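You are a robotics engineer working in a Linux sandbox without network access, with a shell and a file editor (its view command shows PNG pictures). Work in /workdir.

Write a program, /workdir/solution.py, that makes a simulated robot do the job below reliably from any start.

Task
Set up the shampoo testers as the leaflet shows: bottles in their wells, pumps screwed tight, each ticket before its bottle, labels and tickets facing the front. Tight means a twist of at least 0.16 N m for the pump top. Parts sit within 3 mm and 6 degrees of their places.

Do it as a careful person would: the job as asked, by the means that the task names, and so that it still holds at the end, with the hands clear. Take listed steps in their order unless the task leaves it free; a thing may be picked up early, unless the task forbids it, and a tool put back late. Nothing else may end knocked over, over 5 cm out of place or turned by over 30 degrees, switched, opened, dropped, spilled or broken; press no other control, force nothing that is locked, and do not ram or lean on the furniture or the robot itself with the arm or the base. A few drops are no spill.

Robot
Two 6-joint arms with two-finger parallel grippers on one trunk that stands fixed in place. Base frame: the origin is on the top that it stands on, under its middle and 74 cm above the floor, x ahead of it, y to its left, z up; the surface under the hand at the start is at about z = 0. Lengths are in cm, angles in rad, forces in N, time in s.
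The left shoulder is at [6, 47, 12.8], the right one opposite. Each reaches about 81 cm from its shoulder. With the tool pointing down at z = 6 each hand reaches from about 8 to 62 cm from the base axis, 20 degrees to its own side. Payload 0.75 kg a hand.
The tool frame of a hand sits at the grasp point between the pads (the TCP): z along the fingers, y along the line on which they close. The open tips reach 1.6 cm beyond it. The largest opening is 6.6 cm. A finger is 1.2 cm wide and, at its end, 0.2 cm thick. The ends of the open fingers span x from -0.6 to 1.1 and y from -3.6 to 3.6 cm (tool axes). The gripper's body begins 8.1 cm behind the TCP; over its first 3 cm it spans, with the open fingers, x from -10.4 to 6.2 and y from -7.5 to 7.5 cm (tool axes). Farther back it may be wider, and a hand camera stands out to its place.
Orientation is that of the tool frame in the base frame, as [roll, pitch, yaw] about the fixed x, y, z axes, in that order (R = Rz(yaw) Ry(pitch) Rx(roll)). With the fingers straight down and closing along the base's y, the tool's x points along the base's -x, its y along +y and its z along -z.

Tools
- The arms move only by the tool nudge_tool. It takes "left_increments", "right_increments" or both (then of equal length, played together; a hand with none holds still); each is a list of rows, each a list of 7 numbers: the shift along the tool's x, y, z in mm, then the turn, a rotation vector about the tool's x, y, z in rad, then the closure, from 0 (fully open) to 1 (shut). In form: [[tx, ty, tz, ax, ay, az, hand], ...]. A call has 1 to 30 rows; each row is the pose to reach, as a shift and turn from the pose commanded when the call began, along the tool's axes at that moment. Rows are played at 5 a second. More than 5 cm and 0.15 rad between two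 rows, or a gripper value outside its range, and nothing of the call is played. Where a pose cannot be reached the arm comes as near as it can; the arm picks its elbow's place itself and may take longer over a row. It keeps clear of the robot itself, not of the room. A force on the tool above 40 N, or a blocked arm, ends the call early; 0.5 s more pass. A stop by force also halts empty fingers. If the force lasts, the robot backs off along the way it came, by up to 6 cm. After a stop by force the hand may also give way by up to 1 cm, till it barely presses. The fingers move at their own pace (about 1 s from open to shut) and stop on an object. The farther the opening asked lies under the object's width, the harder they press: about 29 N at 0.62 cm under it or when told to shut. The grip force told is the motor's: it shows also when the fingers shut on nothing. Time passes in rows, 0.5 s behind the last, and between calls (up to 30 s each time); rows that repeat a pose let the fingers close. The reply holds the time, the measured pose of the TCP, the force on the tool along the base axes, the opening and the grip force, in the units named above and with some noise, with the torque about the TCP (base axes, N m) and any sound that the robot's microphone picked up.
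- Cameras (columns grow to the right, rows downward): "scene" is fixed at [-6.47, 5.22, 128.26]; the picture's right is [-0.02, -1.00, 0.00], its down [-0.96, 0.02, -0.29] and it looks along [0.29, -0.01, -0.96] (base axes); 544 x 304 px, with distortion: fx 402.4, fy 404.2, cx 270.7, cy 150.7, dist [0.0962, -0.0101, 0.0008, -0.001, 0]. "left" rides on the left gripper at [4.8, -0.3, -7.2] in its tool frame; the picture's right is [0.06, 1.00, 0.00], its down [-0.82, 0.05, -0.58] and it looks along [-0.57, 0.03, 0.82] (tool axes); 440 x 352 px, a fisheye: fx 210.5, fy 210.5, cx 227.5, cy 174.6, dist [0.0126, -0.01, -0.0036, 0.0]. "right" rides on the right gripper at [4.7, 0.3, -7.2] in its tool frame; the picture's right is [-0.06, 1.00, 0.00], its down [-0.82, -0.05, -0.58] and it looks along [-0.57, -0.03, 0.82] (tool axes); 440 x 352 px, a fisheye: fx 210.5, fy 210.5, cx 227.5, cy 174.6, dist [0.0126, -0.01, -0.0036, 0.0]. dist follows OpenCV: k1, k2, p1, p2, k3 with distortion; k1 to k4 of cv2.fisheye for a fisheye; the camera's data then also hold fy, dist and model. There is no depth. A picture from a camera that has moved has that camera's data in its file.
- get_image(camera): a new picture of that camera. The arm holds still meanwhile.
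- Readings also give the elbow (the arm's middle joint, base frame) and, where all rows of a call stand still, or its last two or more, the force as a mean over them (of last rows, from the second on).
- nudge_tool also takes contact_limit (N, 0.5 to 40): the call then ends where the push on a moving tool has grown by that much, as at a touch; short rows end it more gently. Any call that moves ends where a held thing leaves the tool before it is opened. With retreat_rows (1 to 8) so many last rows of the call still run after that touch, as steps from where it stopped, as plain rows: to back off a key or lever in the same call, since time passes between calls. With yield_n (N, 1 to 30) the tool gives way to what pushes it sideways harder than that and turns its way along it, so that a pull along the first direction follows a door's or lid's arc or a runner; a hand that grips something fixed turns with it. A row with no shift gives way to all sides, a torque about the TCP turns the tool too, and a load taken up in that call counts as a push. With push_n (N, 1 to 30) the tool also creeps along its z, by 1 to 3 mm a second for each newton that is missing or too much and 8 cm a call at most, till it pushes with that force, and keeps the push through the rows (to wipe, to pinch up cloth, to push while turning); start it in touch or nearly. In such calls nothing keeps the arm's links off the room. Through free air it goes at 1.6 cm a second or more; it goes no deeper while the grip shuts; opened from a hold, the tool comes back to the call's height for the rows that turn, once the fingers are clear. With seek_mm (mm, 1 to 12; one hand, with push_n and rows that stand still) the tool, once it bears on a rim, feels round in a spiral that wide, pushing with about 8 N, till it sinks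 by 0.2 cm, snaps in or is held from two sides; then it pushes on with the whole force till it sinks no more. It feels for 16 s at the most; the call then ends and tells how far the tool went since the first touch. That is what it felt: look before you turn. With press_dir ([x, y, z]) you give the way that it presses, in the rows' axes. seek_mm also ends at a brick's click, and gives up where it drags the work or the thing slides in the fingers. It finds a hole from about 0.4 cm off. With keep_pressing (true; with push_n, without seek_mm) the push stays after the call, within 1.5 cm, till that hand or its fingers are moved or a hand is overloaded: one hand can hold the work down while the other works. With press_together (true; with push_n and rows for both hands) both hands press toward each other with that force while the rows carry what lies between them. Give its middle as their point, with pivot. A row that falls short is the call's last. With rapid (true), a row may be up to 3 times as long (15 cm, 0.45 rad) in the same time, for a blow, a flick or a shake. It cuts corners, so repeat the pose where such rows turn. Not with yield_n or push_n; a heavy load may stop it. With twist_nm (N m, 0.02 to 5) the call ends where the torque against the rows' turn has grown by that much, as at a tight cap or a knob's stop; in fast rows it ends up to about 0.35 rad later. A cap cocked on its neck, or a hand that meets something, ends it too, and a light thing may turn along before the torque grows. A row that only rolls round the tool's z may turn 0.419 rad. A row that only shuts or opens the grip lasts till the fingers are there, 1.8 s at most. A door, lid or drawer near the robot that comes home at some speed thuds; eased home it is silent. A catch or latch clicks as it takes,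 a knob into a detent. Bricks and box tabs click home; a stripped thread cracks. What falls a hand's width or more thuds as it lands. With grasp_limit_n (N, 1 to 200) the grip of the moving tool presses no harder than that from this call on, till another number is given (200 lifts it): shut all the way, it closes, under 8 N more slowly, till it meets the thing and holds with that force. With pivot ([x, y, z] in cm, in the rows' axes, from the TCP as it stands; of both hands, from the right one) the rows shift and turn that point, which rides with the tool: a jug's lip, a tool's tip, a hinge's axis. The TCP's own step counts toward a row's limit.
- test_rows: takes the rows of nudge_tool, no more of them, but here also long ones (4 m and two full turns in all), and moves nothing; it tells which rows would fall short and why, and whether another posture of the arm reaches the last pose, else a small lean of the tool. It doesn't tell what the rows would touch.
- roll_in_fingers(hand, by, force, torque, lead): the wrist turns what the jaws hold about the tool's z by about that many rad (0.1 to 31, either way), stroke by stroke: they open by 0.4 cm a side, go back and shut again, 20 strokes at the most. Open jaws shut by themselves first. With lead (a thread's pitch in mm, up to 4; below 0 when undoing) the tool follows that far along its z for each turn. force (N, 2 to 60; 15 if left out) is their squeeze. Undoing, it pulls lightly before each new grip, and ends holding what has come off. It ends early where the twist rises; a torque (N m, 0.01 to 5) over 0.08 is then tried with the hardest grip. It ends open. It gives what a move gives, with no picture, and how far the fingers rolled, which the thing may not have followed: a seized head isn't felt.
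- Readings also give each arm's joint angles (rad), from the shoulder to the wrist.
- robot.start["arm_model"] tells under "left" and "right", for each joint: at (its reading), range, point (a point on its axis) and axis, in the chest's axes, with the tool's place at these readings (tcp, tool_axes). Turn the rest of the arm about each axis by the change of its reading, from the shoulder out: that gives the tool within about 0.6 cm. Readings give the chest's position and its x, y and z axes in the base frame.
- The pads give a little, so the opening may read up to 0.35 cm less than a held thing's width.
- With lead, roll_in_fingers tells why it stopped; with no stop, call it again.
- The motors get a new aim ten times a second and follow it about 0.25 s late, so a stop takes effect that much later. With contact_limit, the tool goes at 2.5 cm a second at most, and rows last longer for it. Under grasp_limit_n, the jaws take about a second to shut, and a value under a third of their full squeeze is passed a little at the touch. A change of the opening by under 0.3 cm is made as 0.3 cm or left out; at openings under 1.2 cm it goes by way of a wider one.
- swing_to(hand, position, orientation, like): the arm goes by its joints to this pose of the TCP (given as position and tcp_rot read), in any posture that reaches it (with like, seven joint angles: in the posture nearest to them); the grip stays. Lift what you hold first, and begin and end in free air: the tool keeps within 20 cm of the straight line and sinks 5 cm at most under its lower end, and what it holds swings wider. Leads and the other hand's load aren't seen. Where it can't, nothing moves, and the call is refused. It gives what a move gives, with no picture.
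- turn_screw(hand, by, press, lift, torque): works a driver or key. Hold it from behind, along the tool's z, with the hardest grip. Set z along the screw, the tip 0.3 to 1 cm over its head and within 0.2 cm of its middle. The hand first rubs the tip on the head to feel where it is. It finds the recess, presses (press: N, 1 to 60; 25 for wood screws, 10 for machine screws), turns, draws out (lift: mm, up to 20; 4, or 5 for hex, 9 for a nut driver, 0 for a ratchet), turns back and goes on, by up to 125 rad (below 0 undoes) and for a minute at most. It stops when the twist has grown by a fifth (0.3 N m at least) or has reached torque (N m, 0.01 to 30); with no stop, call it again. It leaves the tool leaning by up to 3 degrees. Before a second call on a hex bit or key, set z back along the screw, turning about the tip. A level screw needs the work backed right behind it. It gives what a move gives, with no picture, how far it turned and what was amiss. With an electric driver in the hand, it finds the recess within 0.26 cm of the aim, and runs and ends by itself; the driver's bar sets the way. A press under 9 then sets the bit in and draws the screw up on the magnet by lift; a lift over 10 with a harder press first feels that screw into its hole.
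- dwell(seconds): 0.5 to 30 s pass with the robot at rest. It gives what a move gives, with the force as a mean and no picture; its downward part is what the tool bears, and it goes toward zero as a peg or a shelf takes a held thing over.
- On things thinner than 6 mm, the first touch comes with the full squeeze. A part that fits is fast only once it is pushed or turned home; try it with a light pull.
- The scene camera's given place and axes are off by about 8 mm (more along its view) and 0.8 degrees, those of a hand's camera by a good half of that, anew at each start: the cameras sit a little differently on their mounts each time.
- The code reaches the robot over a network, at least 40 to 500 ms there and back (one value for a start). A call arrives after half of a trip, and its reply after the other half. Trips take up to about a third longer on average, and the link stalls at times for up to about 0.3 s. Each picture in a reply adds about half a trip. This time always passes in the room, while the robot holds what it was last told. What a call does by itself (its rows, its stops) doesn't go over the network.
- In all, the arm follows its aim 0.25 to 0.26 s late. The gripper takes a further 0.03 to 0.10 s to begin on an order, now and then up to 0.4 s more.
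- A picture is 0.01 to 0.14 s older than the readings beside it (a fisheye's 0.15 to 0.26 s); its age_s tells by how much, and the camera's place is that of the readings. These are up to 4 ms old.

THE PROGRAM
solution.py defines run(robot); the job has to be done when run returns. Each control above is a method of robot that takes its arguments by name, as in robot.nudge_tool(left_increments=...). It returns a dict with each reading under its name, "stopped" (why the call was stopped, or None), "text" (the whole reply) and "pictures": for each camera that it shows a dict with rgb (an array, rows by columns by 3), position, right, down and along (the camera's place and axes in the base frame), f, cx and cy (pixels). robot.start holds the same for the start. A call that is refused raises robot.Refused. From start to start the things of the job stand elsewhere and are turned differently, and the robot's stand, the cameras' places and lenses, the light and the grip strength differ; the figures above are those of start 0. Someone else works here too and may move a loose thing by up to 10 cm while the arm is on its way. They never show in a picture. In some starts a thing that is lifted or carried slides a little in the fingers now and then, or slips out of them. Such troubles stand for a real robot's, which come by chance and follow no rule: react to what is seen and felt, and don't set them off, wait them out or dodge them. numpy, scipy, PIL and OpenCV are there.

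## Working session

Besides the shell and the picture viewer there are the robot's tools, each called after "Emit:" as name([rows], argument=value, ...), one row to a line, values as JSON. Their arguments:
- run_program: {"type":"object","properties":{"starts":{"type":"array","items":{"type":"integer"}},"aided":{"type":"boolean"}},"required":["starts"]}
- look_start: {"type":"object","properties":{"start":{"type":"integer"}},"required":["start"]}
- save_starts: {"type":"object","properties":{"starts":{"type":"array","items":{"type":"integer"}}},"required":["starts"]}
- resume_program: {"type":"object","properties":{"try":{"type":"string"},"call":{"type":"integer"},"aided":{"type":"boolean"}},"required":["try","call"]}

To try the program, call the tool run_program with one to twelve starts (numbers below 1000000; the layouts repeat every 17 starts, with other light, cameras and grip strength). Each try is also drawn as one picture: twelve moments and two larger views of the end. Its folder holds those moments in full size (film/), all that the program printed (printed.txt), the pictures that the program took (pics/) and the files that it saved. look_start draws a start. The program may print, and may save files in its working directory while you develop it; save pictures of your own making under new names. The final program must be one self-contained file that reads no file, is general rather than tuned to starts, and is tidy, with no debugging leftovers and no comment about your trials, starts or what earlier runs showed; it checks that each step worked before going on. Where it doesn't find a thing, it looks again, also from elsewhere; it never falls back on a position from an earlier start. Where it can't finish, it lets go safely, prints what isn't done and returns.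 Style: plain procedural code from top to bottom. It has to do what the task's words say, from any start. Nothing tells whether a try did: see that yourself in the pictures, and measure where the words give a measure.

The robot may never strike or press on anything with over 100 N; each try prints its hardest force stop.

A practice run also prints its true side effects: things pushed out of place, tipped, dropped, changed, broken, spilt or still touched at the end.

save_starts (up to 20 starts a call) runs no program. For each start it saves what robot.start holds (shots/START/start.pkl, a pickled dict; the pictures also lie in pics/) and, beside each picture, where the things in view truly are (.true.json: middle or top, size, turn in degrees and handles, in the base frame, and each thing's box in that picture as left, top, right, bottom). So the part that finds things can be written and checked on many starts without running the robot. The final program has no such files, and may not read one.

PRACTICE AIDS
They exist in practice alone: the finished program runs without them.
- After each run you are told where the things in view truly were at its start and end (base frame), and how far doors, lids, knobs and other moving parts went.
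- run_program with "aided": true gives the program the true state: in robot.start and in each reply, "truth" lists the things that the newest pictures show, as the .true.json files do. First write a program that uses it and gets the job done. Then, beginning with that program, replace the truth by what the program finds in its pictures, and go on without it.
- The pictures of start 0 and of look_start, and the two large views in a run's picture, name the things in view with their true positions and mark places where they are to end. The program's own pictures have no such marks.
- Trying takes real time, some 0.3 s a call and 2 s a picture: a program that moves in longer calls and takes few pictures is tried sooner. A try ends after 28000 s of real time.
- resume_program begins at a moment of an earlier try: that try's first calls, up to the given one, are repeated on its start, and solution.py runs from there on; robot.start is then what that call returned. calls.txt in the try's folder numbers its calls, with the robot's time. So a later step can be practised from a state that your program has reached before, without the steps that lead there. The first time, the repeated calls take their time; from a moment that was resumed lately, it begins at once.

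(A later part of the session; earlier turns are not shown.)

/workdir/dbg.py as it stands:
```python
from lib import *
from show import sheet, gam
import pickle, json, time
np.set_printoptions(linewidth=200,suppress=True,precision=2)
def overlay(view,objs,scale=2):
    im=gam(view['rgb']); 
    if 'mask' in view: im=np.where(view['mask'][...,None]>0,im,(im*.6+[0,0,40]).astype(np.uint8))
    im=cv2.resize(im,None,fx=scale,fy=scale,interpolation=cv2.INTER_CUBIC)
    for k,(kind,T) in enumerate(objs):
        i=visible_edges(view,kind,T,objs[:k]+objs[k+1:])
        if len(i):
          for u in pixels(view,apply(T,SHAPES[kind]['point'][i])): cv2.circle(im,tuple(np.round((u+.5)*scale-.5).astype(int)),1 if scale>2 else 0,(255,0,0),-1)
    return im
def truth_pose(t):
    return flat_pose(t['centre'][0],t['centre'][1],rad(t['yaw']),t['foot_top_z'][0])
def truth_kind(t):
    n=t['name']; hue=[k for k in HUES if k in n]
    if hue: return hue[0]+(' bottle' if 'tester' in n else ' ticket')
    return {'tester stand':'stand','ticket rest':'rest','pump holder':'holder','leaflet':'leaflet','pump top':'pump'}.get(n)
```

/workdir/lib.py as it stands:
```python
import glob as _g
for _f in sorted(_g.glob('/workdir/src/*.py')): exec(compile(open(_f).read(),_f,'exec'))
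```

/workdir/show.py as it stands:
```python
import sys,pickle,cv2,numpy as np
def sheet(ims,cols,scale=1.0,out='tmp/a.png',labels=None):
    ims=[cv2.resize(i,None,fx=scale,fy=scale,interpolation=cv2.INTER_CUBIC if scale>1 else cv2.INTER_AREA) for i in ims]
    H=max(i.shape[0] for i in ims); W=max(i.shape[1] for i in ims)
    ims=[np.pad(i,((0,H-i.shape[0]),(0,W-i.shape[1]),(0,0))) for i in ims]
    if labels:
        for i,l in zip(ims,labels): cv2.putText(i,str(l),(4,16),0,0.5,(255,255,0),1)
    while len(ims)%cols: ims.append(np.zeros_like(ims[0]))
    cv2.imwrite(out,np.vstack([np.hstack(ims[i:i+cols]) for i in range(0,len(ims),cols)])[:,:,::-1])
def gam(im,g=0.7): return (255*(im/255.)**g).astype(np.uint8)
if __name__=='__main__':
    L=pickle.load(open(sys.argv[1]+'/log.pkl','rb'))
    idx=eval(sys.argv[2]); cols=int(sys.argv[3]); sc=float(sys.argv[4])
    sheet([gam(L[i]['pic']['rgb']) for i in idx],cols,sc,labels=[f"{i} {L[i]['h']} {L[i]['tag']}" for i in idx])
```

View /workdir/tmp/a.png

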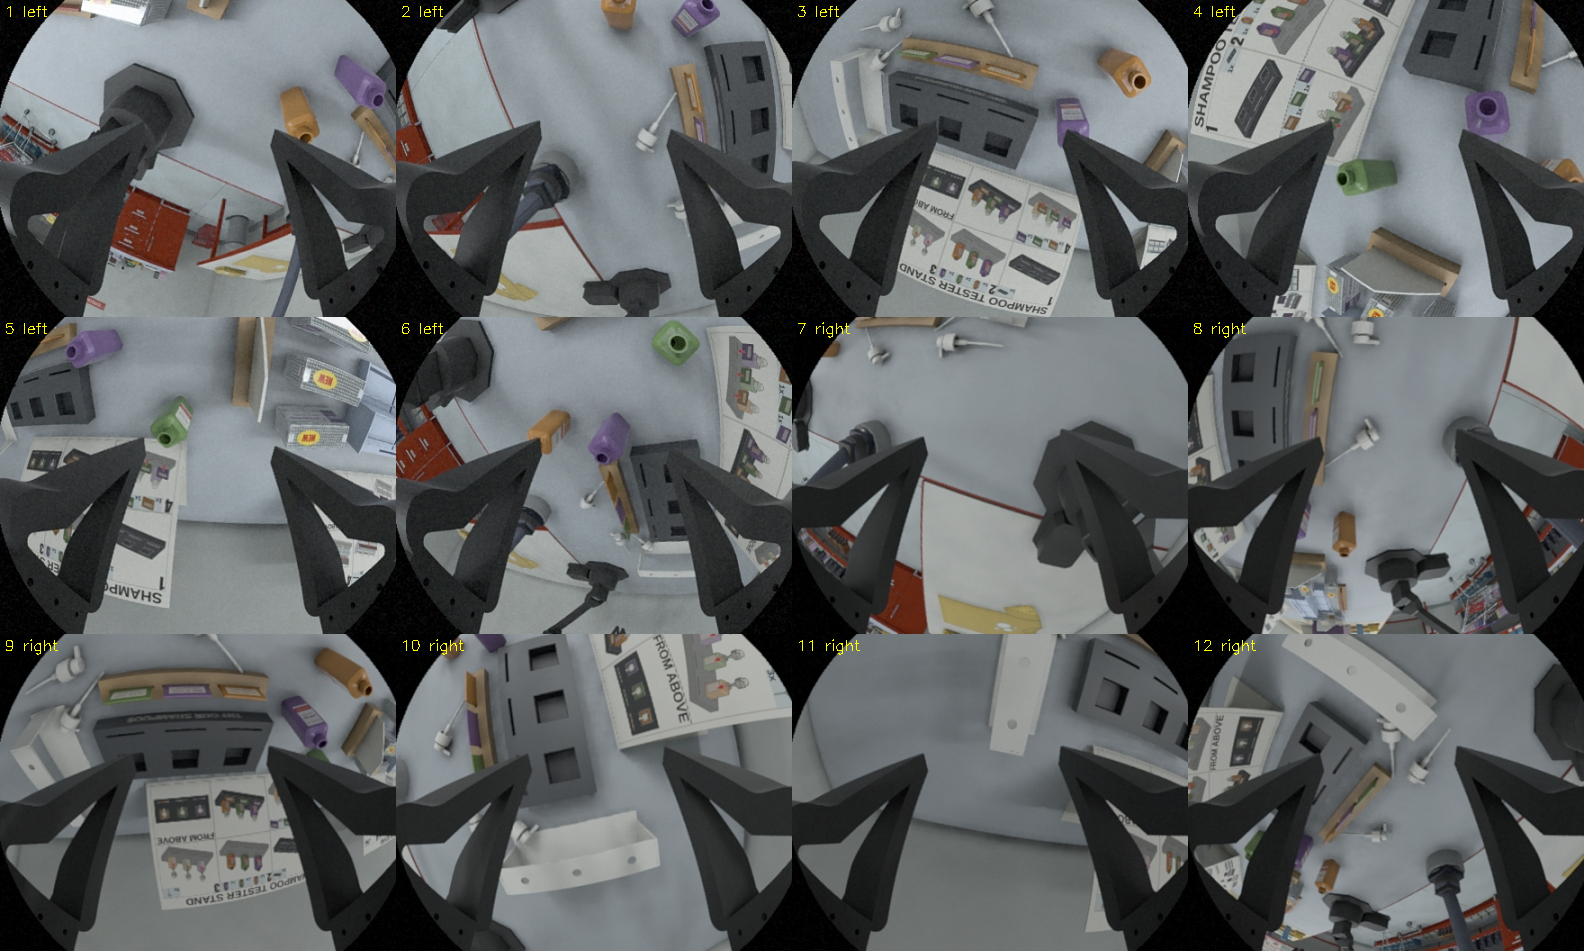

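View /workdir/tmp/b.png

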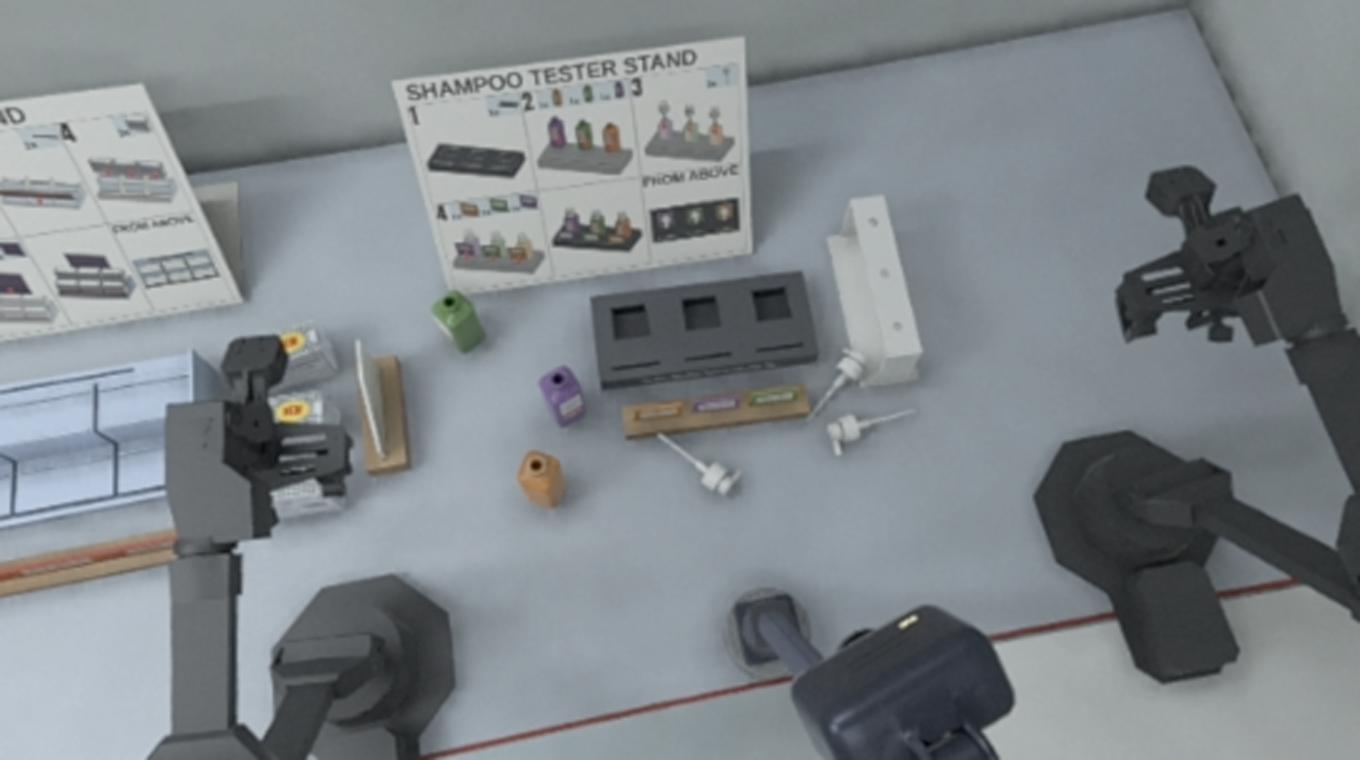

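Emit:
run_program(starts=[18,19,20,21,22,23,24,25], aided=true)

```text
start 18: the program ran to its end; ended at 80 s after 32 calls; force stops 0; side effects: none; picture: runs/025_start18/film.png
truly, at the start (base frame, cm): tester stand middle [40.1, 8.1, 1.7], turned 77.0 degrees; wild fig tester middle [34.6, 30.2, 5.3], turned 113.0 degrees; wild fig ticket middle [20.1, 13.1, 3.1], turned -63.0 degrees; olive leaf tester middle [44.0, 33.2, 5.3], turned -127.0 degrees; olive leaf ticket middle [23.5, 6.4, 3.1], turned -63.0 degrees; almond tester middle [17.8, 30.8, 5.3], turned 14.0 degrees; almond ticket middle [16.7, 19.8, 3.1], turned -63.0 degrees; pump top middle [13.1, -19.8, 1.3], turned -58.0 degrees; pump top middle [47.2, -19.5, 1.3], turned -93.0 degrees; pump top middle [17.8, -16.6, 1.3], turned -179.0 degrees; pump holder middle [27.8, -18.7, 4.9], turned -85.0 degrees; ticket rest middle [20.1, 13.1, 1.1], turned -63.0 degrees; lane divider middle [36.5, 47.0, 5.9], turned 0.0 degrees; divider rest middle [36.5, 47.0, 1.5], turned 0.0 degrees; leaflet middle [64.7, 12.3, 13.3], turned -93.0 degrees; new bud box middle [36.8, 58.2, 3.8], turned -93.0 degrees
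truly, at the end (base frame, cm): tester stand middle [40.1, 8.1, 1.7], turned 77.0 degrees; wild fig tester middle [34.6, 30.2, 5.3], turned 113.0 degrees; wild fig ticket middle [20.1, 13.1, 3.1], turned -63.0 degrees; olive leaf tester middle [44.0, 33.2, 5.3], turned -127.0 degrees; olive leaf ticket middle [23.5, 6.4, 3.1], turned -63.0 degrees; almond tester middle [17.8, 30.8, 5.3], turned 14.0 degrees; almond ticket middle [16.7, 19.8, 3.1], turned -63.0 degrees; pump top middle [13.1, -19.8, 1.3], turned -58.0 degrees; pump top middle [47.2, -19.5, 1.3], turned -93.0 degrees; pump top middle [17.8, -16.6, 1.3], turned -179.0 degrees; new bud box middle [28.0, 58.2, 3.8], turned 86.0 degrees; lane divider middle [36.5, 47.0, 5.9], turned 0.0 degrees; divider rest middle [36.5, 47.0, 1.5], turned 0.0 degrees; new bud box middle [36.8, 58.2, 3.8], turned -93.0 degrees; pump holder middle [27.8, -18.7, 4.9], turned -85.0 degrees; new bud box middle [45.6, 58.2, 3.8], turned -82.0 degrees

start 19: the program ran to its end; ended at 80 s after 32 calls; force stops 0; side effects: none; picture: runs/025_start19/film.png
truly, at the start (base frame, cm): tester stand middle [37.8, 9.2, 1.7], turned -88.0 degrees; wild fig tester middle [37.7, 35.6, 5.3], turned -89.0 degrees; wild fig ticket middle [18.3, 15.7, 3.1], turned -64.0 degrees; olive leaf tester middle [45.0, 34.4, 5.3], turned -54.0 degrees; olive leaf ticket middle [21.6, 8.9, 3.1], turned -64.0 degrees; almond tester middle [28.5, 33.4, 5.3], turned 23.0 degrees; almond ticket middle [15.1, 22.4, 3.1], turned -64.0 degrees; pump top middle [6.2, -15.9, 1.3], turned 20.0 degrees; pump top middle [15.0, 8.0, 1.3], turned -127.0 degrees; pump top middle [35.6, -15.4, 1.7], turned -97.0 degrees; lane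 divider middle [36.5, 47.0, 5.9], turned 0.0 degrees; divider rest middle [36.5, 47.0, 1.5], turned 0.0 degrees; new bud box middle [28.0, 58.2, 3.8], turned 86.0 degrees; new bud box middle [36.8, 58.2, 3.8], turned -93.0 degrees; new bud box middle [45.6, 58.2, 3.8], turned -82.0 degrees; pump holder middle [26.3, -15.9, 4.9], turned -104.0 degrees
truly, at the end (base frame, cm): tester stand middle [37.8, 9.2, 1.7], turned -88.0 degrees; wild fig tester middle [37.7, 35.6, 5.3], turned -89.0 degrees; wild fig ticket middle [18.3, 15.7, 3.1], turned -64.0 degrees; olive leaf tester middle [45.0, 34.4, 5.3], turned -54.0 degrees; olive leaf ticket middle [21.6, 8.9, 3.1], turned -64.0 degrees; almond tester middle [28.5, 33.4, 5.3], turned 23.0 degrees; almond ticket middle [15.1, 22.4, 3.1], turned -64.0 degrees; pump top middle [6.2, -15.9, 1.3], turned 20.0 degrees; pump top middle [15.0, 8.0, 1.3], turned -127.0 degrees; pump top middle [35.6, -15.4, 1.7], turned -97.0 degrees; lane divider middle [36.5, 47.0, 5.9], turned 0.0 degrees; new bud box middle [28.0, 58.2, 3.8], turned 86.0 degrees; divider rest middle [36.5, 47.0, 1.5], turned 0.0 degrees; new bud box middle [36.8, 58.2, 3.8], turned -93.0 degrees; new bud box middle [45.6, 58.2, 3.8], turned -82.0 degrees; pump holder middle [26.3, -15.9, 4.9], turned -104.0 degrees

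start 20: the program ran to its end; ended at 85 s after 32 calls; force stops 0; side effects: none; picture: runs/025_start20/film.png
truly, at the start (base frame, cm): tester stand middle [28.2, 2.8, 1.7], turned -92.0 degrees; wild fig tester middle [42.9, 15.8, 5.3], turned -74.0 degrees; wild fig ticket middle [15.3, -0.9, 3.1], turned -89.0 degrees; olive leaf tester middle [41.7, 28.6, 5.3], turned -145.0 degrees; olive leaf ticket middle [15.4, -8.4, 3.1], turned -89.0 degrees; almond tester middle [31.2, 24.1, 5.3], turned -12.0 degrees; almond ticket middle [15.2, 6.6, 3.1], turned -89.0 degrees; pump top middle [43.1, -7.9, 1.3], turned -36.0 degrees; pump top middle [44.5, 3.5, 2.3], turned 72.0 degrees; pump top middle [17.5, -25.1, 1.3], turned -68.0 degrees; pump holder middle [24.9, -22.7, 4.9], turned -106.0 degrees; ticket rest middle [15.3, -0.9, 1.1], turned -89.0 degrees; leaflet middle [58.4, 5.6, 13.3], turned -91.0 degrees; lane divider middle [31.5, 42.0, 5.9], turned 0.0 degrees; divider rest middle [31.5, 42.0, 1.5], turned 0.0 degrees; new bud box middle [31.8, 53.2, 3.8], turned -93.0 degrees
truly, at the end (base frame, cm): tester stand middle [28.2, 2.8, 1.7], turned -92.0 degrees; wild fig tester middle [42.9, 15.8, 5.3], turned -74.0 degrees; wild fig ticket middle [15.3, -0.9, 3.1], turned -89.0 degrees; olive leaf tester middle [41.7, 28.6, 5.3], turned -145.0 degrees; olive leaf ticket middle [15.4, -8.4, 3.1], turned -89.0 degrees; almond tester middle [31.2, 24.1, 5.3], turned -12.0 degrees; almond ticket middle [15.2, 6.6, 3.1], turned -89.0 degrees; pump top middle [43.1, -7.9, 1.3], turned -36.0 degrees; pump top middle [44.5, 3.5, 2.3], turned 72.0 degrees; pump top middle [17.5, -25.1, 1.3], turned -68.0 degrees; new bud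 box middle [23.0, 53.2, 3.8], turned 86.0 degrees; lane divider middle [31.5, 42.0, 5.9], turned 0.0 degrees; new bud box middle [31.8, 53.2, 3.8], turned -93.0 degrees; divider rest middle [31.5, 42.0, 1.5], turned 0.0 degrees; new bud box middle [40.6, 53.2, 3.8], turned -82.0 degrees; pump holder middle [24.9, -22.7, 4.9], turned -106.0 degrees

start 21: the program ran to its end; ended at 78 s after 32 calls; force stops 0; side effects: none; picture: runs/025_start21/film.png
truly, at the start (base frame, cm): tester stand middle [29.9, 6.3, 1.7], turned -87.0 degrees; wild fig tester middle [29.7, 26.6, 5.3], turned 33.0 degrees; wild fig ticket middle [13.5, 7.1, 3.1], turned -105.0 degrees; olive leaf tester middle [42.5, 27.2, 5.3], turned -84.0 degrees; olive leaf ticket middle [11.6, -0.1, 3.1], turned -105.0 degrees; almond tester middle [21.6, 28.9, 5.3], turned -31.0 degrees; almond ticket middle [15.3, 14.4, 3.1], turned -105.0 degrees; pump top middle [32.3, -31.1, 1.8], turned -175.0 degrees; pump top middle [42.3, -18.4, 1.3], turned -137.0 degrees; pump top middle [9.7, -13.2, 1.3], turned 159.0 degrees; ticket rest middle [13.5, 7.1, 1.1], turned -105.0 degrees; leaflet middle [54.4, -0.8, 13.3], turned -85.0 degrees; pump holder middle [29.8, -26.6, 4.9], turned -85.0 degrees; lane divider middle [31.5, 42.0, 5.9], turned 0.0 degrees; divider rest middle [31.5, 42.0, 1.5], turned 0.0 degrees; new bud box middle [31.8, 53.2, 3.8], turned -93.0 degrees
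truly, at the end (base frame, cm): tester stand middle [29.9, 6.3, 1.7], turned -87.0 degrees; wild fig tester middle [29.7, 26.6, 5.3], turned 33.0 degrees; wild fig ticket middle [13.5, 7.1, 3.1], turned -105.0 degrees; olive leaf tester middle [42.5, 27.2, 5.3], turned -84.0 degrees; olive leaf ticket middle [11.6, -0.1, 3.1], turned -105.0 degrees; almond tester middle [21.6, 28.9, 5.3], turned -31.0 degrees; almond ticket middle [15.3, 14.4, 3.1], turned -105.0 degrees; pump top middle [32.3, -31.1, 1.8], turned -175.0 degrees; pump top middle [42.3, -18.4, 1.3], turned -137.0 degrees; pump top middle [9.7, -13.2, 1.3], turned 159.0 degrees; new bud box middle [23.0, 53.2, 3.8], turned 86.0 degrees; lane divider middle [31.5, 42.0, 5.9], turned 0.0 degrees; new bud box middle [31.8, 53.2, 3.8], turned -93.0 degrees; divider rest middle [31.5, 42.0, 1.5], turned 0.0 degrees; pump holder middle [29.8, -26.6, 4.9], turned -85.0 degrees; new bud box middle [40.6, 53.2, 3.8], turned -82.0 degrees

start 22: the program ran to its end; ended at 77 s after 32 calls; force stops 0; side effects: none; picture: runs/025_start22/film.png
truly, at the start (base frame, cm): tester stand middle [34.9, 4.4, 1.7], turned -82.0 degrees; wild fig tester middle [29.6, 24.5, 5.3], turned -84.0 degrees; wild fig ticket middle [18.2, 5.4, 3.1], turned -96.0 degrees; olive leaf tester middle [37.9, 28.1, 5.3], turned -122.0 degrees; olive leaf ticket middle [17.4, -2.0, 3.1], turned -96.0 degrees; almond tester middle [11.6, 26.1, 5.3], turned 26.0 degrees; almond ticket middle [19.0, 12.9, 3.1], turned -96.0 degrees; pump top middle [8.2, -21.2, 1.3], turned -36.0 degrees; pump top middle [27.7, -11.2, 1.3], turned -103.0 degrees; pump top middle [15.3, -30.0, 1.3], turned -50.0 degrees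; pump holder middle [20.7, -22.0, 4.9], turned -96.0 degrees; leaflet middle [56.1, 11.3, 13.3], turned -90.0 degrees; ticket rest middle [18.2, 5.4, 1.1], turned -96.0 degrees; lane divider middle [31.5, 42.0, 5.9], turned 0.0 degrees; divider rest middle [31.5, 42.0, 1.5], turned 0.0 degrees; new bud box middle [31.8, 53.2, 3.8], turned -93.0 degrees
truly, at the end (base frame, cm): tester stand middle [34.9, 4.4, 1.7], turned -82.0 degrees; wild fig tester middle [29.6, 24.5, 5.3], turned -84.0 degrees; wild fig ticket middle [18.2, 5.4, 3.1], turned -96.0 degrees; olive leaf tester middle [37.9, 28.1, 5.3], turned -122.0 degrees; olive leaf ticket middle [17.4, -2.0, 3.1], turned -96.0 degrees; almond tester middle [11.6, 26.1, 5.3], turned 26.0 degrees; almond ticket middle [19.0, 12.9, 3.1], turned -96.0 degrees; pump top middle [8.2, -21.2, 1.3], turned -36.0 degrees; pump top middle [27.7, -11.2, 1.3], turned -103.0 degrees; pump top middle [15.3, -30.0, 1.3], turned -50.0 degrees; new bud box middle [23.0, 53.2, 3.8], turned 86.0 degrees; lane divider middle [31.5, 42.0, 5.9], turned 0.0 degrees; new bud box middle [31.8, 53.2, 3.8], turned -93.0 degrees; divider rest middle [31.5, 42.0, 1.5], turned 0.0 degrees; new bud box middle [40.6, 53.2, 3.8], turned -82.0 degrees; pump holder middle [20.7, -22.0, 4.9], turned -96.0 degrees

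start 23: the program ran to its end; ended at 76 s after 32 calls; force stops 0; side effects: none; picture: runs/025_start23/film.png
truly, at the start (base frame, cm): tester stand middle [35.8, 10.6, 1.7], turned -101.0 degrees; wild fig tester middle [34.3, 33.0, 5.3], turned -74.0 degrees; wild fig ticket middle [20.4, 9.0, 3.1], turned -95.0 degrees; olive leaf tester middle [47.2, 30.7, 5.3], turned -95.0 degrees; olive leaf ticket middle [19.9, 1.6, 3.1], turned -95.0 degrees; almond tester middle [17.5, 30.5, 5.3], turned -17.0 degrees; almond ticket middle [21.0, 16.5, 3.1], turned -95.0 degrees; pump top middle [13.4, -1.3, 1.3], turned -148.0 degrees; pump top middle [45.8, -24.9, 1.3], turned 156.0 degrees; pump top middle [59.3, -24.2, 1.3], turned -109.0 degrees; pump holder middle [44.2, -15.8, 4.9], turned -89.0 degrees; lane divider middle [36.5, 47.0, 5.9], turned 0.0 degrees; ticket rest middle [20.4, 9.0, 1.1], turned -95.0 degrees; divider rest middle [36.5, 47.0, 1.5], turned 0.0 degrees; leaflet middle [64.5, 11.6, 13.3], turned -87.0 degrees; new bud box middle [36.8, 58.2, 3.8], turned -93.0 degrees
truly, at the end (base frame, cm): tester stand middle [35.8, 10.6, 1.7], turned -101.0 degrees; wild fig tester middle [34.3, 33.0, 5.3], turned -74.0 degrees; wild fig ticket middle [20.4, 9.0, 3.1], turned -95.0 degrees; olive leaf tester middle [47.2, 30.7, 5.3], turned -95.0 degrees; olive leaf ticket middle [19.9, 1.6, 3.1], turned -95.0 degrees; almond tester middle [17.5, 30.5, 5.3], turned -17.0 degrees; almond ticket middle [21.0, 16.5, 3.1], turned -95.0 degrees; pump top middle [13.4, -1.3, 1.3], turned -148.0 degrees; pump top middle [45.8, -24.9, 1.3], turned 156.0 degrees; pump top middle [59.3, -24.2, 1.3], turned -109.0 degrees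; new bud box middle [28.0, 58.2, 3.8], turned 86.0 degrees; lane divider middle [36.5, 47.0, 5.9], turned 0.0 degrees; divider rest middle [36.5, 47.0, 1.5], turned 0.0 degrees; new bud box middle [36.8, 58.2, 3.8], turned -93.0 degrees; new bud box middle [45.6, 58.2, 3.8], turned -82.0 degrees; ticket rest middle [20.4, 9.0, 1.1], turned -95.0 degrees

start 24: the program ran to its end; ended at 75 s after 32 calls; force stops 0; side effects: none; picture: runs/025_start24/film.png
truly, at the start (base frame, cm): tester stand middle [34.3, 19.7, 1.7], turned -93.0 degrees; wild fig tester middle [36.6, 46.1, 5.3], turned -89.0 degrees; wild fig ticket middle [18.6, 21.7, 3.1], turned -109.0 degrees; olive leaf tester middle [49.8, 43.4, 5.3], turned -86.0 degrees; olive leaf ticket middle [16.1, 14.6, 3.1], turned -109.0 degrees; almond tester middle [23.9, 40.5, 5.3], turned -12.0 degrees; almond ticket middle [21.0, 28.8, 3.1], turned -109.0 degrees; pump top middle [14.7, -4.1, 1.3], turned 7.0 degrees; pump top middle [28.4, -13.5, 1.3], turned -131.0 degrees; pump top middle [49.2, 21.3, 1.3], turned -18.0 degrees; lane divider middle [36.5, 57.0, 5.9], turned 0.0 degrees; divider rest middle [36.5, 57.0, 1.5], turned 0.0 degrees; new bud box middle [28.0, 68.2, 3.8], turned 86.0 degrees; new bud box middle [36.8, 68.2, 3.8], turned -93.0 degrees; new bud box middle [45.6, 68.2, 3.8], turned -82.0 degrees; ticket rest middle [18.6, 21.7, 1.1], turned -109.0 degrees
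truly, at the end (base frame, cm): tester stand middle [34.3, 19.7, 1.7], turned -93.0 degrees; wild fig tester middle [36.6, 46.1, 5.3], turned -89.0 degrees; wild fig ticket middle [18.6, 21.7, 3.1], turned -109.0 degrees; olive leaf tester middle [49.8, 43.4, 5.3], turned -86.0 degrees; olive leaf ticket middle [16.1, 14.6, 3.1], turned -109.0 degrees; almond tester middle [23.9, 40.5, 5.3], turned -12.0 degrees; almond ticket middle [21.0, 28.8, 3.1], turned -109.0 degrees; pump top middle [14.7, -4.1, 1.3], turned 7.0 degrees; pump top middle [28.4, -13.5, 1.3], turned -131.0 degrees; pump top middle [49.2, 21.3, 1.3], turned -18.0 degrees; lane divider middle [36.5, 57.0, 5.9], turned 0.0 degrees; divider rest middle [36.5, 57.0, 1.5], turned 0.0 degrees; new bud box middle [28.0, 68.2, 3.8], turned 86.0 degrees; ticket rest middle [18.6, 21.7, 1.1], turned -109.0 degrees; new bud box middle [36.8, 68.2, 3.8], turned -93.0 degrees; new bud box middle [45.6, 68.2, 3.8], turned -82.0 degrees

start 25: the program ran to its end; ended at 77 s after 32 calls; force stops 0; side effects: none; picture: runs/025_start25/film.png
truly, at the start (base frame, cm): tester stand middle [34.8, 10.4, 1.7], turned -85.0 degrees; wild fig tester middle [33.8, 36.8, 5.3], turned -95.0 degrees; wild fig ticket middle [21.4, 6.4, 3.1], turned -95.0 degrees; olive leaf tester middle [45.5, 34.5, 5.3], turned -135.0 degrees; olive leaf ticket middle [20.7, -1.1, 3.1], turned -95.0 degrees; almond tester middle [20.8, 28.7, 5.3], turned 118.0 degrees; almond ticket middle [22.0, 13.9, 3.1], turned -95.0 degrees; pump top middle [28.8, -19.1, 1.3], turned -95.0 degrees; pump top middle [37.7, -8.6, 1.8], turned -51.0 degrees; pump top middle [45.0, -17.1, 1.3], turned 11.0 degrees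; pump holder middle [37.7, -12.9, 4.9], turned -85.0 degrees; ticket rest middle [21.4, 6.4, 1.1], turned -95.0 degrees; lane divider middle [36.5, 47.0, 5.9], turned 0.0 degrees; divider rest middle [36.5, 47.0, 1.5], turned 0.0 degrees; leaflet middle [65.5, 9.8, 13.3], turned -86.0 degrees
truly, at the end (base frame, cm): tester stand middle [34.8, 10.4, 1.7], turned -85.0 degrees; wild fig tester middle [33.8, 36.8, 5.3], turned -95.0 degrees; wild fig ticket middle [21.4, 6.4, 3.1], turned -95.0 degrees; olive leaf tester middle [45.5, 34.5, 5.3], turned -135.0 degrees; olive leaf ticket middle [20.7, -1.1, 3.1], turned -95.0 degrees; almond tester middle [20.8, 28.7, 5.3], turned 118.0 degrees; almond ticket middle [22.0, 13.9, 3.1], turned -95.0 degrees; pump top middle [28.8, -19.1, 1.3], turned -95.0 degrees; pump top middle [37.7, -8.6, 1.8], turned -51.0 degrees; pump top middle [45.0, -17.1, 1.3], turned 11.0 degrees; new bud box middle [28.0, 58.2, 3.8], turned 86.0 degrees; lane divider middle [36.5, 47.0, 5.9], turned 0.0 degrees; divider rest middle [36.5, 47.0, 1.5], turned 0.0 degrees; new bud box middle [36.8, 58.2, 3.8], turned -93.0 degrees; new bud box middle [45.6, 58.2, 3.8], turned -82.0 degrees; pump holder middle [37.7, -12.9, 4.9], turned -85.0 degrees
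```

Emit:
run_program(starts=[26,27,28,29,30,31,32,33], aided=true)

```text
start 26: the program ran to its end; ended at 75 s after 32 calls; force stops 0; side effects: none; picture: runs/026_start26/film.png
truly, at the start (base frame, cm): tester stand middle [30.7, 18.4, 1.7], turned -97.0 degrees; wild fig tester middle [28.4, 46.9, 5.3], turned -95.0 degrees; wild fig ticket middle [13.2, 21.1, 3.1], turned -67.0 degrees; olive leaf tester middle [43.3, 40.7, 5.3], turned -147.0 degrees; olive leaf ticket middle [16.2, 14.3, 3.1], turned -67.0 degrees; almond tester middle [19.5, 44.0, 5.3], turned -25.0 degrees; almond ticket middle [10.3, 28.0, 3.1], turned -67.0 degrees; pump top middle [24.7, 3.8, 2.0], turned 62.0 degrees; pump top middle [39.0, 4.2, 1.3], turned 103.0 degrees; pump top middle [42.1, -11.0, 1.3], turned -38.0 degrees; lane divider middle [31.5, 57.0, 5.9], turned 0.0 degrees; divider rest middle [31.5, 57.0, 1.5], turned 0.0 degrees; new bud box middle [40.6, 68.2, 3.8], turned -82.0 degrees; new bud box middle [31.8, 68.2, 3.8], turned -93.0 degrees; new bud box middle [23.0, 68.2, 3.8], turned 86.0 degrees; leaflet middle [60.7, 14.4, 13.3], turned -89.0 degrees
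truly, at the end (base frame, cm): tester stand middle [30.7, 18.4, 1.7], turned -97.0 degrees; wild fig tester middle [28.4, 46.9, 5.3], turned -95.0 degrees; wild fig ticket middle [13.2, 21.1, 3.1], turned -67.0 degrees; olive leaf tester middle [43.3, 40.7, 5.3], turned -147.0 degrees; olive leaf ticket middle [16.2, 14.3, 3.1], turned -67.0 degrees; almond tester middle [19.5, 44.0, 5.3], turned -25.0 degrees; almond ticket middle [10.3, 28.0, 3.1], turned -67.0 degrees; pump top middle [24.7, 3.8, 2.0], turned 62.0 degrees; pump top middle [39.0, 4.2, 1.3], turned 103.0 degrees; pump top middle [42.1, -11.0, 1.3], turned -38.0 degrees; lane divider middle [31.5, 57.0, 5.9], turned 0.0 degrees; divider rest middle [31.5, 57.0, 1.5], turned 0.0 degrees; new bud box middle [23.0, 68.2, 3.8], turned 86.0 degrees; new bud box middle [31.8, 68.2, 3.8], turned -93.0 degrees; ticket rest middle [13.2, 21.1, 1.1], turned -67.0 degrees; new bud box middle [40.6, 68.2, 3.8], turned -82.0 degrees

start 27: the program ran to its end; ended at 81 s after 30 calls; force stops 0; side effects: none; picture: runs/026_start27/film.png
truly, at the start (base frame, cm): tester stand middle [41.9, 19.2, 1.7], turned -78.0 degrees; wild fig tester middle [36.1, 41.4, 5.3], turned -106.0 degrees; wild fig ticket middle [19.8, 21.2, 3.1], turned -89.0 degrees; olive leaf tester middle [46.9, 42.1, 5.3], turned -116.0 degrees; olive leaf ticket middle [20.0, 13.7, 3.1], turned -89.0 degrees; almond tester middle [26.6, 44.1, 5.3], turned -33.0 degrees; almond ticket middle [19.7, 28.7, 3.1], turned -89.0 degrees; pump top middle [22.3, -0.7, 1.6], turned 6.0 degrees; pump top middle [36.2, -14.3, 1.3], turned 116.0 degrees; pump top middle [15.4, 10.3, 1.9], turned -92.0 degrees;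 pump holder middle [32.8, -2.1, 4.9], turned -89.0 degrees; ticket rest middle [19.8, 21.2, 1.1], turned -89.0 degrees; lane divider middle [36.5, 57.0, 5.9], turned 0.0 degrees; divider rest middle [36.5, 57.0, 1.5], turned 0.0 degrees; leaflet middle [63.7, 17.6, 13.3], turned -89.0 degrees
truly, at the end (base frame, cm): tester stand middle [41.9, 19.2, 1.7], turned -78.0 degrees; wild fig tester middle [36.1, 41.4, 5.3], turned -106.0 degrees; wild fig ticket middle [19.8, 21.2, 3.1], turned -89.0 degrees; olive leaf tester middle [46.9, 42.1, 5.3], turned -116.0 degrees; olive leaf ticket middle [20.0, 13.7, 3.1], turned -89.0 degrees; almond tester middle [26.6, 44.1, 5.3], turned -33.0 degrees; almond ticket middle [19.7, 28.7, 3.1], turned -89.0 degrees; pump top middle [22.3, -0.7, 1.6], turned 6.0 degrees; pump top middle [36.2, -14.3, 1.3], turned 116.0 degrees; pump top middle [15.4, 10.3, 1.9], turned -92.0 degrees; lane divider middle [36.5, 57.0, 5.9], turned 0.0 degrees; divider rest middle [36.5, 57.0, 1.5], turned 0.0 degrees; ticket rest middle [19.8, 21.2, 1.1], turned -89.0 degrees; new bud box middle [36.8, 68.2, 3.8], turned -93.0 degrees; new bud box middle [45.6, 68.2, 3.8], turned -82.0 degrees
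no path right 14 -26

start 28: the program ran to its end; ended at 86 s after 32 calls; force stops 0; side effects: none; picture: runs/026_start28/film.png
truly, at the start (base frame, cm): tester stand middle [36.9, 10.2, 1.7], turned -98.0 degrees; wild fig tester middle [36.1, 33.2, 5.3], turned -93.0 degrees; wild fig ticket middle [20.7, 17.3, 3.1], turned -110.0 degrees; olive leaf tester middle [44.0, 34.9, 5.3], turned -126.0 degrees; olive leaf ticket middle [18.2, 10.3, 3.1], turned -110.0 degrees; almond tester middle [17.0, 36.3, 5.3], turned -43.0 degrees; almond ticket middle [23.2, 24.4, 3.1], turned -110.0 degrees; pump top middle [46.0, -23.4, 1.3], turned -77.0 degrees; pump top middle [21.8, -19.7, 1.2], turned 106.0 degrees; pump top middle [46.2, -10.6, 1.3], turned -98.0 degrees; pump holder middle [34.6, -13.2, 4.9], turned -98.0 degrees; lane divider middle [36.5, 52.0, 5.9], turned 0.0 degrees; divider rest middle [36.5, 52.0, 1.5], turned 0.0 degrees; leaflet middle [64.2, 22.9, 13.3], turned -85.0 degrees; ticket rest middle [20.7, 17.3, 1.1], turned -110.0 degrees; new bud box middle [36.8, 63.2, 3.8], turned -93.0 degrees
truly, at the end (base frame, cm): tester stand middle [36.9, 10.2, 1.7], turned -98.0 degrees; wild fig tester middle [36.1, 33.2, 5.3], turned -93.0 degrees; wild fig ticket middle [20.7, 17.3, 3.1], turned -110.0 degrees; olive leaf tester middle [44.0, 34.9, 5.3], turned -126.0 degrees; olive leaf ticket middle [18.2, 10.3, 3.1], turned -110.0 degrees; almond tester middle [17.0, 36.3, 5.3], turned -43.0 degrees; almond ticket middle [23.2, 24.4, 3.1], turned -110.0 degrees; pump top middle [46.0, -23.4, 1.3], turned -77.0 degrees; pump top middle [21.8, -19.7, 1.2], turned 106.0 degrees; pump top middle [46.2,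 -10.6, 1.3], turned -98.0 degrees; lane divider middle [36.5, 52.0, 5.9], turned 0.0 degrees; new bud box middle [28.0, 63.2, 3.8], turned 86.0 degrees; divider rest middle [36.5, 52.0, 1.5], turned 0.0 degrees; new bud box middle [36.8, 63.2, 3.8], turned -93.0 degrees; ticket rest middle [20.7, 17.3, 1.1], turned -110.0 degrees; new bud box middle [45.6, 63.2, 3.8], turned -82.0 degrees

start 29: the program ran to its end; ended at 74 s after 32 calls; force stops 0; side effects: none; picture: runs/026_start29/film.png
truly, at the start (base frame, cm): tester stand middle [33.7, -1.3, 1.7], turned -91.0 degrees; wild fig tester middle [36.3, 27.2, 5.3], turned -70.0 degrees; wild fig ticket middle [23.2, -2.6, 3.1], turned -89.0 degrees; olive leaf tester middle [48.1, 24.8, 5.3], turned -141.0 degrees; olive leaf ticket middle [23.4, -10.1, 3.1], turned -89.0 degrees; almond tester middle [28.9, 19.4, 5.3], turned -8.0 degrees; almond ticket middle [23.0, 4.9, 3.1], turned -89.0 degrees; pump top middle [22.6, -31.6, 1.5], turned 76.0 degrees; pump top middle [13.5, -17.0, 1.3], turned 171.0 degrees; pump top middle [48.0, 1.5, 1.3], turned 93.0 degrees; pump holder middle [32.9, -28.2, 4.9], turned -93.0 degrees; ticket rest middle [23.2, -2.6, 1.1], turned -89.0 degrees; lane divider middle [36.5, 37.0, 5.9], turned 0.0 degrees; divider rest middle [36.5, 37.0, 1.5], turned 0.0 degrees; leaflet middle [63.3, -4.8, 13.3], turned -94.0 degrees; new bud box middle [36.8, 48.2, 3.8], turned -93.0 degrees
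truly, at the end (base frame, cm): tester stand middle [33.7, -1.3, 1.7], turned -91.0 degrees; wild fig tester middle [36.3, 27.2, 5.3], turned -70.0 degrees; wild fig ticket middle [23.2, -2.6, 3.1], turned -89.0 degrees; olive leaf tester middle [48.1, 24.8, 5.3], turned -141.0 degrees; olive leaf ticket middle [23.4, -10.1, 3.1], turned -89.0 degrees; almond tester middle [28.9, 19.4, 5.3], turned -8.0 degrees; almond ticket middle [23.0, 4.9, 3.1], turned -89.0 degrees; pump top middle [22.6, -31.6, 1.5], turned 76.0 degrees; pump top middle [13.5, -17.0, 1.3], turned 171.0 degrees; pump top middle [48.0, 1.5, 1.3], turned 93.0 degrees; new bud box middle [28.0, 48.2, 3.8], turned 86.0 degrees; new bud box middle [36.8, 48.2, 3.8], turned -93.0 degrees; lane divider middle [36.5, 37.0, 5.9], turned 0.0 degrees; divider rest middle [36.5, 37.0, 1.5], turned 0.0 degrees; pump holder middle [32.9, -28.2, 4.9], turned -93.0 degrees; new bud box middle [45.6, 48.2, 3.8], turned -82.0 degrees

start 30: the program ran to its end; ended at 76 s after 32 calls; force stops 0; side effects: none; picture: runs/026_start30/film.png
truly, at the start (base frame, cm): tester stand middle [33.6, 9.9, 1.7], turned -90.0 degrees; wild fig tester middle [36.8, 31.2, 5.3], turned -51.0 degrees; wild fig ticket middle [19.9, 9.9, 3.1], turned -92.0 degrees; olive leaf tester middle [44.8, 30.6, 5.3], turned -36.0 degrees; olive leaf ticket middle [19.6, 2.4, 3.1], turned -92.0 degrees; almond tester middle [26.0, 38.7, 5.3], turned 74.0 degrees; almond ticket middle [20.2, 17.4, 3.1], turned -92.0 degrees; pump top middle [25.9, -12.6, 1.3], turned -33.0 degrees; pump top middle [28.0, -23.8, 0.8], turned -154.0 degrees; pump top middle [48.6, -6.5, 1.3], turned 51.0 degrees; pump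 holder middle [37.3, -15.4, 4.9], turned -90.0 degrees; lane divider middle [36.5, 47.0, 5.9], turned 0.0 degrees; ticket rest middle [19.9, 9.9, 1.1], turned -92.0 degrees; divider rest middle [36.5, 47.0, 1.5], turned 0.0 degrees; leaflet middle [64.2, 8.1, 13.3], turned -90.0 degrees; new bud box middle [36.8, 58.2, 3.8], turned -93.0 degrees
truly, at the end (base frame, cm): tester stand middle [33.6, 9.9, 1.7], turned -90.0 degrees; wild fig tester middle [36.8, 31.2, 5.3], turned -51.0 degrees; wild fig ticket middle [19.9, 9.9, 3.1], turned -92.0 degrees; olive leaf tester middle [44.8, 30.6, 5.3], turned -36.0 degrees; olive leaf ticket middle [19.6, 2.4, 3.1], turned -92.0 degrees; almond tester middle [26.0, 38.7, 5.3], turned 74.0 degrees; almond ticket middle [20.2, 17.4, 3.1], turned -92.0 degrees; pump top middle [25.9, -12.6, 1.3], turned -33.0 degrees; pump top middle [28.0, -23.8, 0.8], turned -154.0 degrees; pump top middle [48.6, -6.5, 1.3], turned 51.0 degrees; lane divider middle [36.5, 47.0, 5.9], turned 0.0 degrees; new bud box middle [28.0, 58.2, 3.8], turned 86.0 degrees; divider rest middle [36.5, 47.0, 1.5], turned 0.0 degrees; new bud box middle [36.8, 58.2, 3.8], turned -93.0 degrees; new bud box middle [45.6, 58.2, 3.8], turned -82.0 degrees; pump holder middle [37.3, -15.4, 4.9], turned -90.0 degrees

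start 31: the program ran to its end; ended at 76 s after 32 calls; force stops 0; side effects: none; picture: runs/026_start31/film.png
truly, at the start (base frame, cm): tester stand middle [37.2, -2.2, 1.7], turned -72.0 degrees; wild fig tester middle [35.9, 23.5, 5.3], turned 22.0 degrees; wild fig ticket middle [23.0, -1.0, 3.1], turned -90.0 degrees; olive leaf tester middle [49.3, 22.8, 5.3], turned -128.0 degrees; olive leaf ticket middle [23.0, -8.5, 3.1], turned -90.0 degrees; almond tester middle [18.5, 16.8, 5.3], turned -61.0 degrees; almond ticket middle [23.0, 6.5, 3.1], turned -90.0 degrees; pump top middle [18.7, -26.4, 1.3], turned 165.0 degrees; pump top middle [15.5, -18.6, 1.3], turned -156.0 degrees; pump top middle [53.6, -32.3, 1.3], turned -49.0 degrees; ticket rest middle [23.0, -1.0, 1.1], turned -90.0 degrees; pump holder middle [36.0, -29.9, 4.9], turned -92.0 degrees; lane divider middle [36.5, 37.0, 5.9], turned 0.0 degrees; leaflet middle [63.7, -7.4, 13.3], turned -92.0 degrees; divider rest middle [36.5, 37.0, 1.5], turned 0.0 degrees; new bud box middle [36.8, 48.2, 3.8], turned -93.0 degrees
truly, at the end (base frame, cm): tester stand middle [37.2, -2.2, 1.7], turned -72.0 degrees; wild fig tester middle [35.9, 23.5, 5.3], turned 22.0 degrees; wild fig ticket middle [23.0, -1.0, 3.1], turned -90.0 degrees; olive leaf tester middle [49.3, 22.8, 5.3], turned -128.0 degrees; olive leaf ticket middle [23.0, -8.5, 3.1], turned -90.0 degrees; almond tester middle [18.5, 16.8, 5.3], turned -61.0 degrees; almond ticket middle [23.0, 6.5, 3.1], turned -90.0 degrees; pump top middle [18.7, -26.4, 1.3], turned 165.0 degrees; pump top middle [15.5, -18.6, 1.3], turned -156.0 degrees; pump top middle [53.6, -32.3, 1.3], turned -49.0 degrees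; new bud box middle [28.0, 48.2, 3.8], turned 86.0 degrees; new bud box middle [36.8, 48.2, 3.8], turned -93.0 degrees; lane divider middle [36.5, 37.0, 5.9], turned 0.0 degrees; divider rest middle [36.5, 37.0, 1.5], turned 0.0 degrees; pump holder middle [36.0, -29.9, 4.9], turned -92.0 degrees; new bud box middle [45.6, 48.2, 3.8], turned -82.0 degrees

start 32: the program ran to its end; ended at 80 s after 32 calls; force stops 0; side effects: none; picture: runs/026_start32/film.png
truly, at the start (base frame, cm): tester stand middle [29.5, -1.0, 1.7], turned -90.0 degrees; wild fig tester middle [31.8, 23.4, 5.3], turned -76.0 degrees; wild fig ticket middle [14.0, 1.7, 3.1], turned -104.0 degrees; olive leaf tester middle [43.0, 16.4, 5.3], turned -111.0 degrees; olive leaf ticket middle [12.1, -5.5, 3.1], turned -104.0 degrees; almond tester middle [18.5, 23.9, 5.3], turned 3.0 degrees; almond ticket middle [15.9, 9.0, 3.1], turned -104.0 degrees; pump top middle [43.7, 0.9, 1.3], turned -90.0 degrees; pump top middle [21.7, -31.6, 1.3], turned -4.0 degrees; pump top middle [28.2, -29.4, 1.2], turned 48.0 degrees; pump holder middle [25.1, -25.7, 4.9], turned -89.0 degrees; leaflet middle [58.6, 1.0, 13.3], turned -86.0 degrees; ticket rest middle [14.0, 1.7, 1.1], turned -104.0 degrees; lane divider middle [31.5, 37.0, 5.9], turned 0.0 degrees; divider rest middle [31.5, 37.0, 1.5], turned 0.0 degrees
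truly, at the end (base frame, cm): tester stand middle [29.5, -1.0, 1.7], turned -90.0 degrees; wild fig tester middle [31.8, 23.4, 5.3], turned -76.0 degrees; wild fig ticket middle [14.0, 1.7, 3.1], turned -104.0 degrees; olive leaf tester middle [43.0, 16.4, 5.3], turned -111.0 degrees; olive leaf ticket middle [12.1, -5.5, 3.1], turned -104.0 degrees; almond tester middle [18.5, 23.9, 5.3], turned 3.0 degrees; almond ticket middle [15.9, 9.0, 3.1], turned -104.0 degrees; pump top middle [43.7, 0.9, 1.3], turned -90.0 degrees; pump top middle [21.7, -31.6, 1.3], turned -4.0 degrees; pump top middle [28.2, -29.4, 1.2], turned 48.0 degrees; new bud box middle [23.0, 48.2, 3.8], turned 86.0 degrees; new bud box middle [31.8, 48.2, 3.8], turned -93.0 degrees; lane divider middle [31.5, 37.0, 5.9], turned 0.0 degrees; divider rest middle [31.5, 37.0, 1.5], turned 0.0 degrees; pump holder middle [25.1, -25.7, 4.9], turned -89.0 degrees; new bud box middle [40.6, 48.2, 3.8], turned -82.0 degrees

start 33: the program crashed; ended at 4 s after 3 calls; force stops 0; side effects: none; picture: runs/026_start33/film.png
truly, at the start (base frame, cm): tester stand middle [35.3, 13.3, 1.7], turned -90.0 degrees; wild fig tester middle [34.1, 40.6, 5.3], turned -68.0 degrees; wild fig ticket middle [20.3, 16.8, 3.1], turned -81.0 degrees; olive leaf tester middle [50.6, 37.1, 5.3], turned -150.0 degrees; olive leaf ticket middle [21.4, 9.4, 3.1], turned -81.0 degrees; almond tester middle [23.7, 33.7, 5.3], turned -34.0 degrees; almond ticket middle [19.2, 24.2, 3.1], turned -81.0 degrees; pump top middle [31.4, -19.3, 0.8], turned -124.0 degrees; pump top middle [48.9, 6.9, 1.3], turned -19.0 degrees; pump top middle [19.0, -3.9, 1.3], turned -7.0 degrees; pump holder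 middle [35.1, -11.0, 4.9], turned -85.0 degrees; ticket rest middle [20.3, 16.8, 1.1], turned -81.0 degrees; lane divider middle [36.5, 52.0, 5.9], turned 0.0 degrees; divider rest middle [36.5, 52.0, 1.5], turned 0.0 degrees; new bud box middle [28.0, 63.2, 3.8], turned 86.0 degrees; new bud box middle [36.8, 63.2, 3.8], turned -93.0 degrees
truly, at the end (base frame, cm): tester stand middle [35.3, 13.3, 1.7], turned -90.0 degrees; wild fig tester middle [34.1, 40.6, 5.3], turned -68.0 degrees; wild fig ticket middle [20.3, 16.8, 3.1], turned -81.0 degrees; olive leaf tester middle [50.6, 37.1, 5.3], turned -150.0 degrees; olive leaf ticket middle [21.4, 9.4, 3.1], turned -81.0 degrees; almond tester middle [23.7, 33.7, 5.3], turned -34.0 degrees; almond ticket middle [19.2, 24.2, 3.1], turned -81.0 degrees; pump top middle [31.4, -19.3, 0.8], turned -124.0 degrees; pump top middle [48.9, 6.9, 1.3], turned -19.0 degrees; pump top middle [19.0, -3.9, 1.3], turned -7.0 degrees; pump holder middle [35.1, -11.0, 4.9], turned -85.0 degrees; ticket rest middle [20.3, 16.8, 1.1], turned -81.0 degrees; lane divider middle [36.5, 52.0, 5.9], turned 0.0 degrees; new bud box middle [28.0, 63.2, 3.8], turned 86.0 degrees; divider rest middle [36.5, 52.0, 1.5], turned 0.0 degrees; new bud box middle [36.8, 63.2, 3.8], turned -93.0 degrees
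Traceback (most recent call last):
  File "solution.py", line 11, in run
    for side in MIRROR: get_in_step(robot,side); assert travel(robot,side,PARKED[side],speed=4)
                                                        ~~~~~~^^^^^^^^^^^^^^^^^^^^^^^^^^^^^^^^^
AssertionError
```

```bash
cd /workdir
cat > sv.py <<'E'
from dbg import *
import glob
def load(st):
    s,L=pickle.load(open(sorted(glob.glob(f'/workdir/runs/02[4-9]_start{st}/survey.pkl'))[-1],'rb'))
    seen={}
    for e in L:
        for t in e['truth']: seen[(t['name'],tuple(np.round(t['centre'],0)))]=t
    return s,L,list(seen.values())
E
python3 - <<'E'
from sv import *
ims=[]
for st in range(17,33):
    s,L,tr=load(st); ims.append(L[0]['pic']['rgb'])
sheet(ims,4,.8,labels=list(range(17,33)))
E
```

```text
(no output)
```

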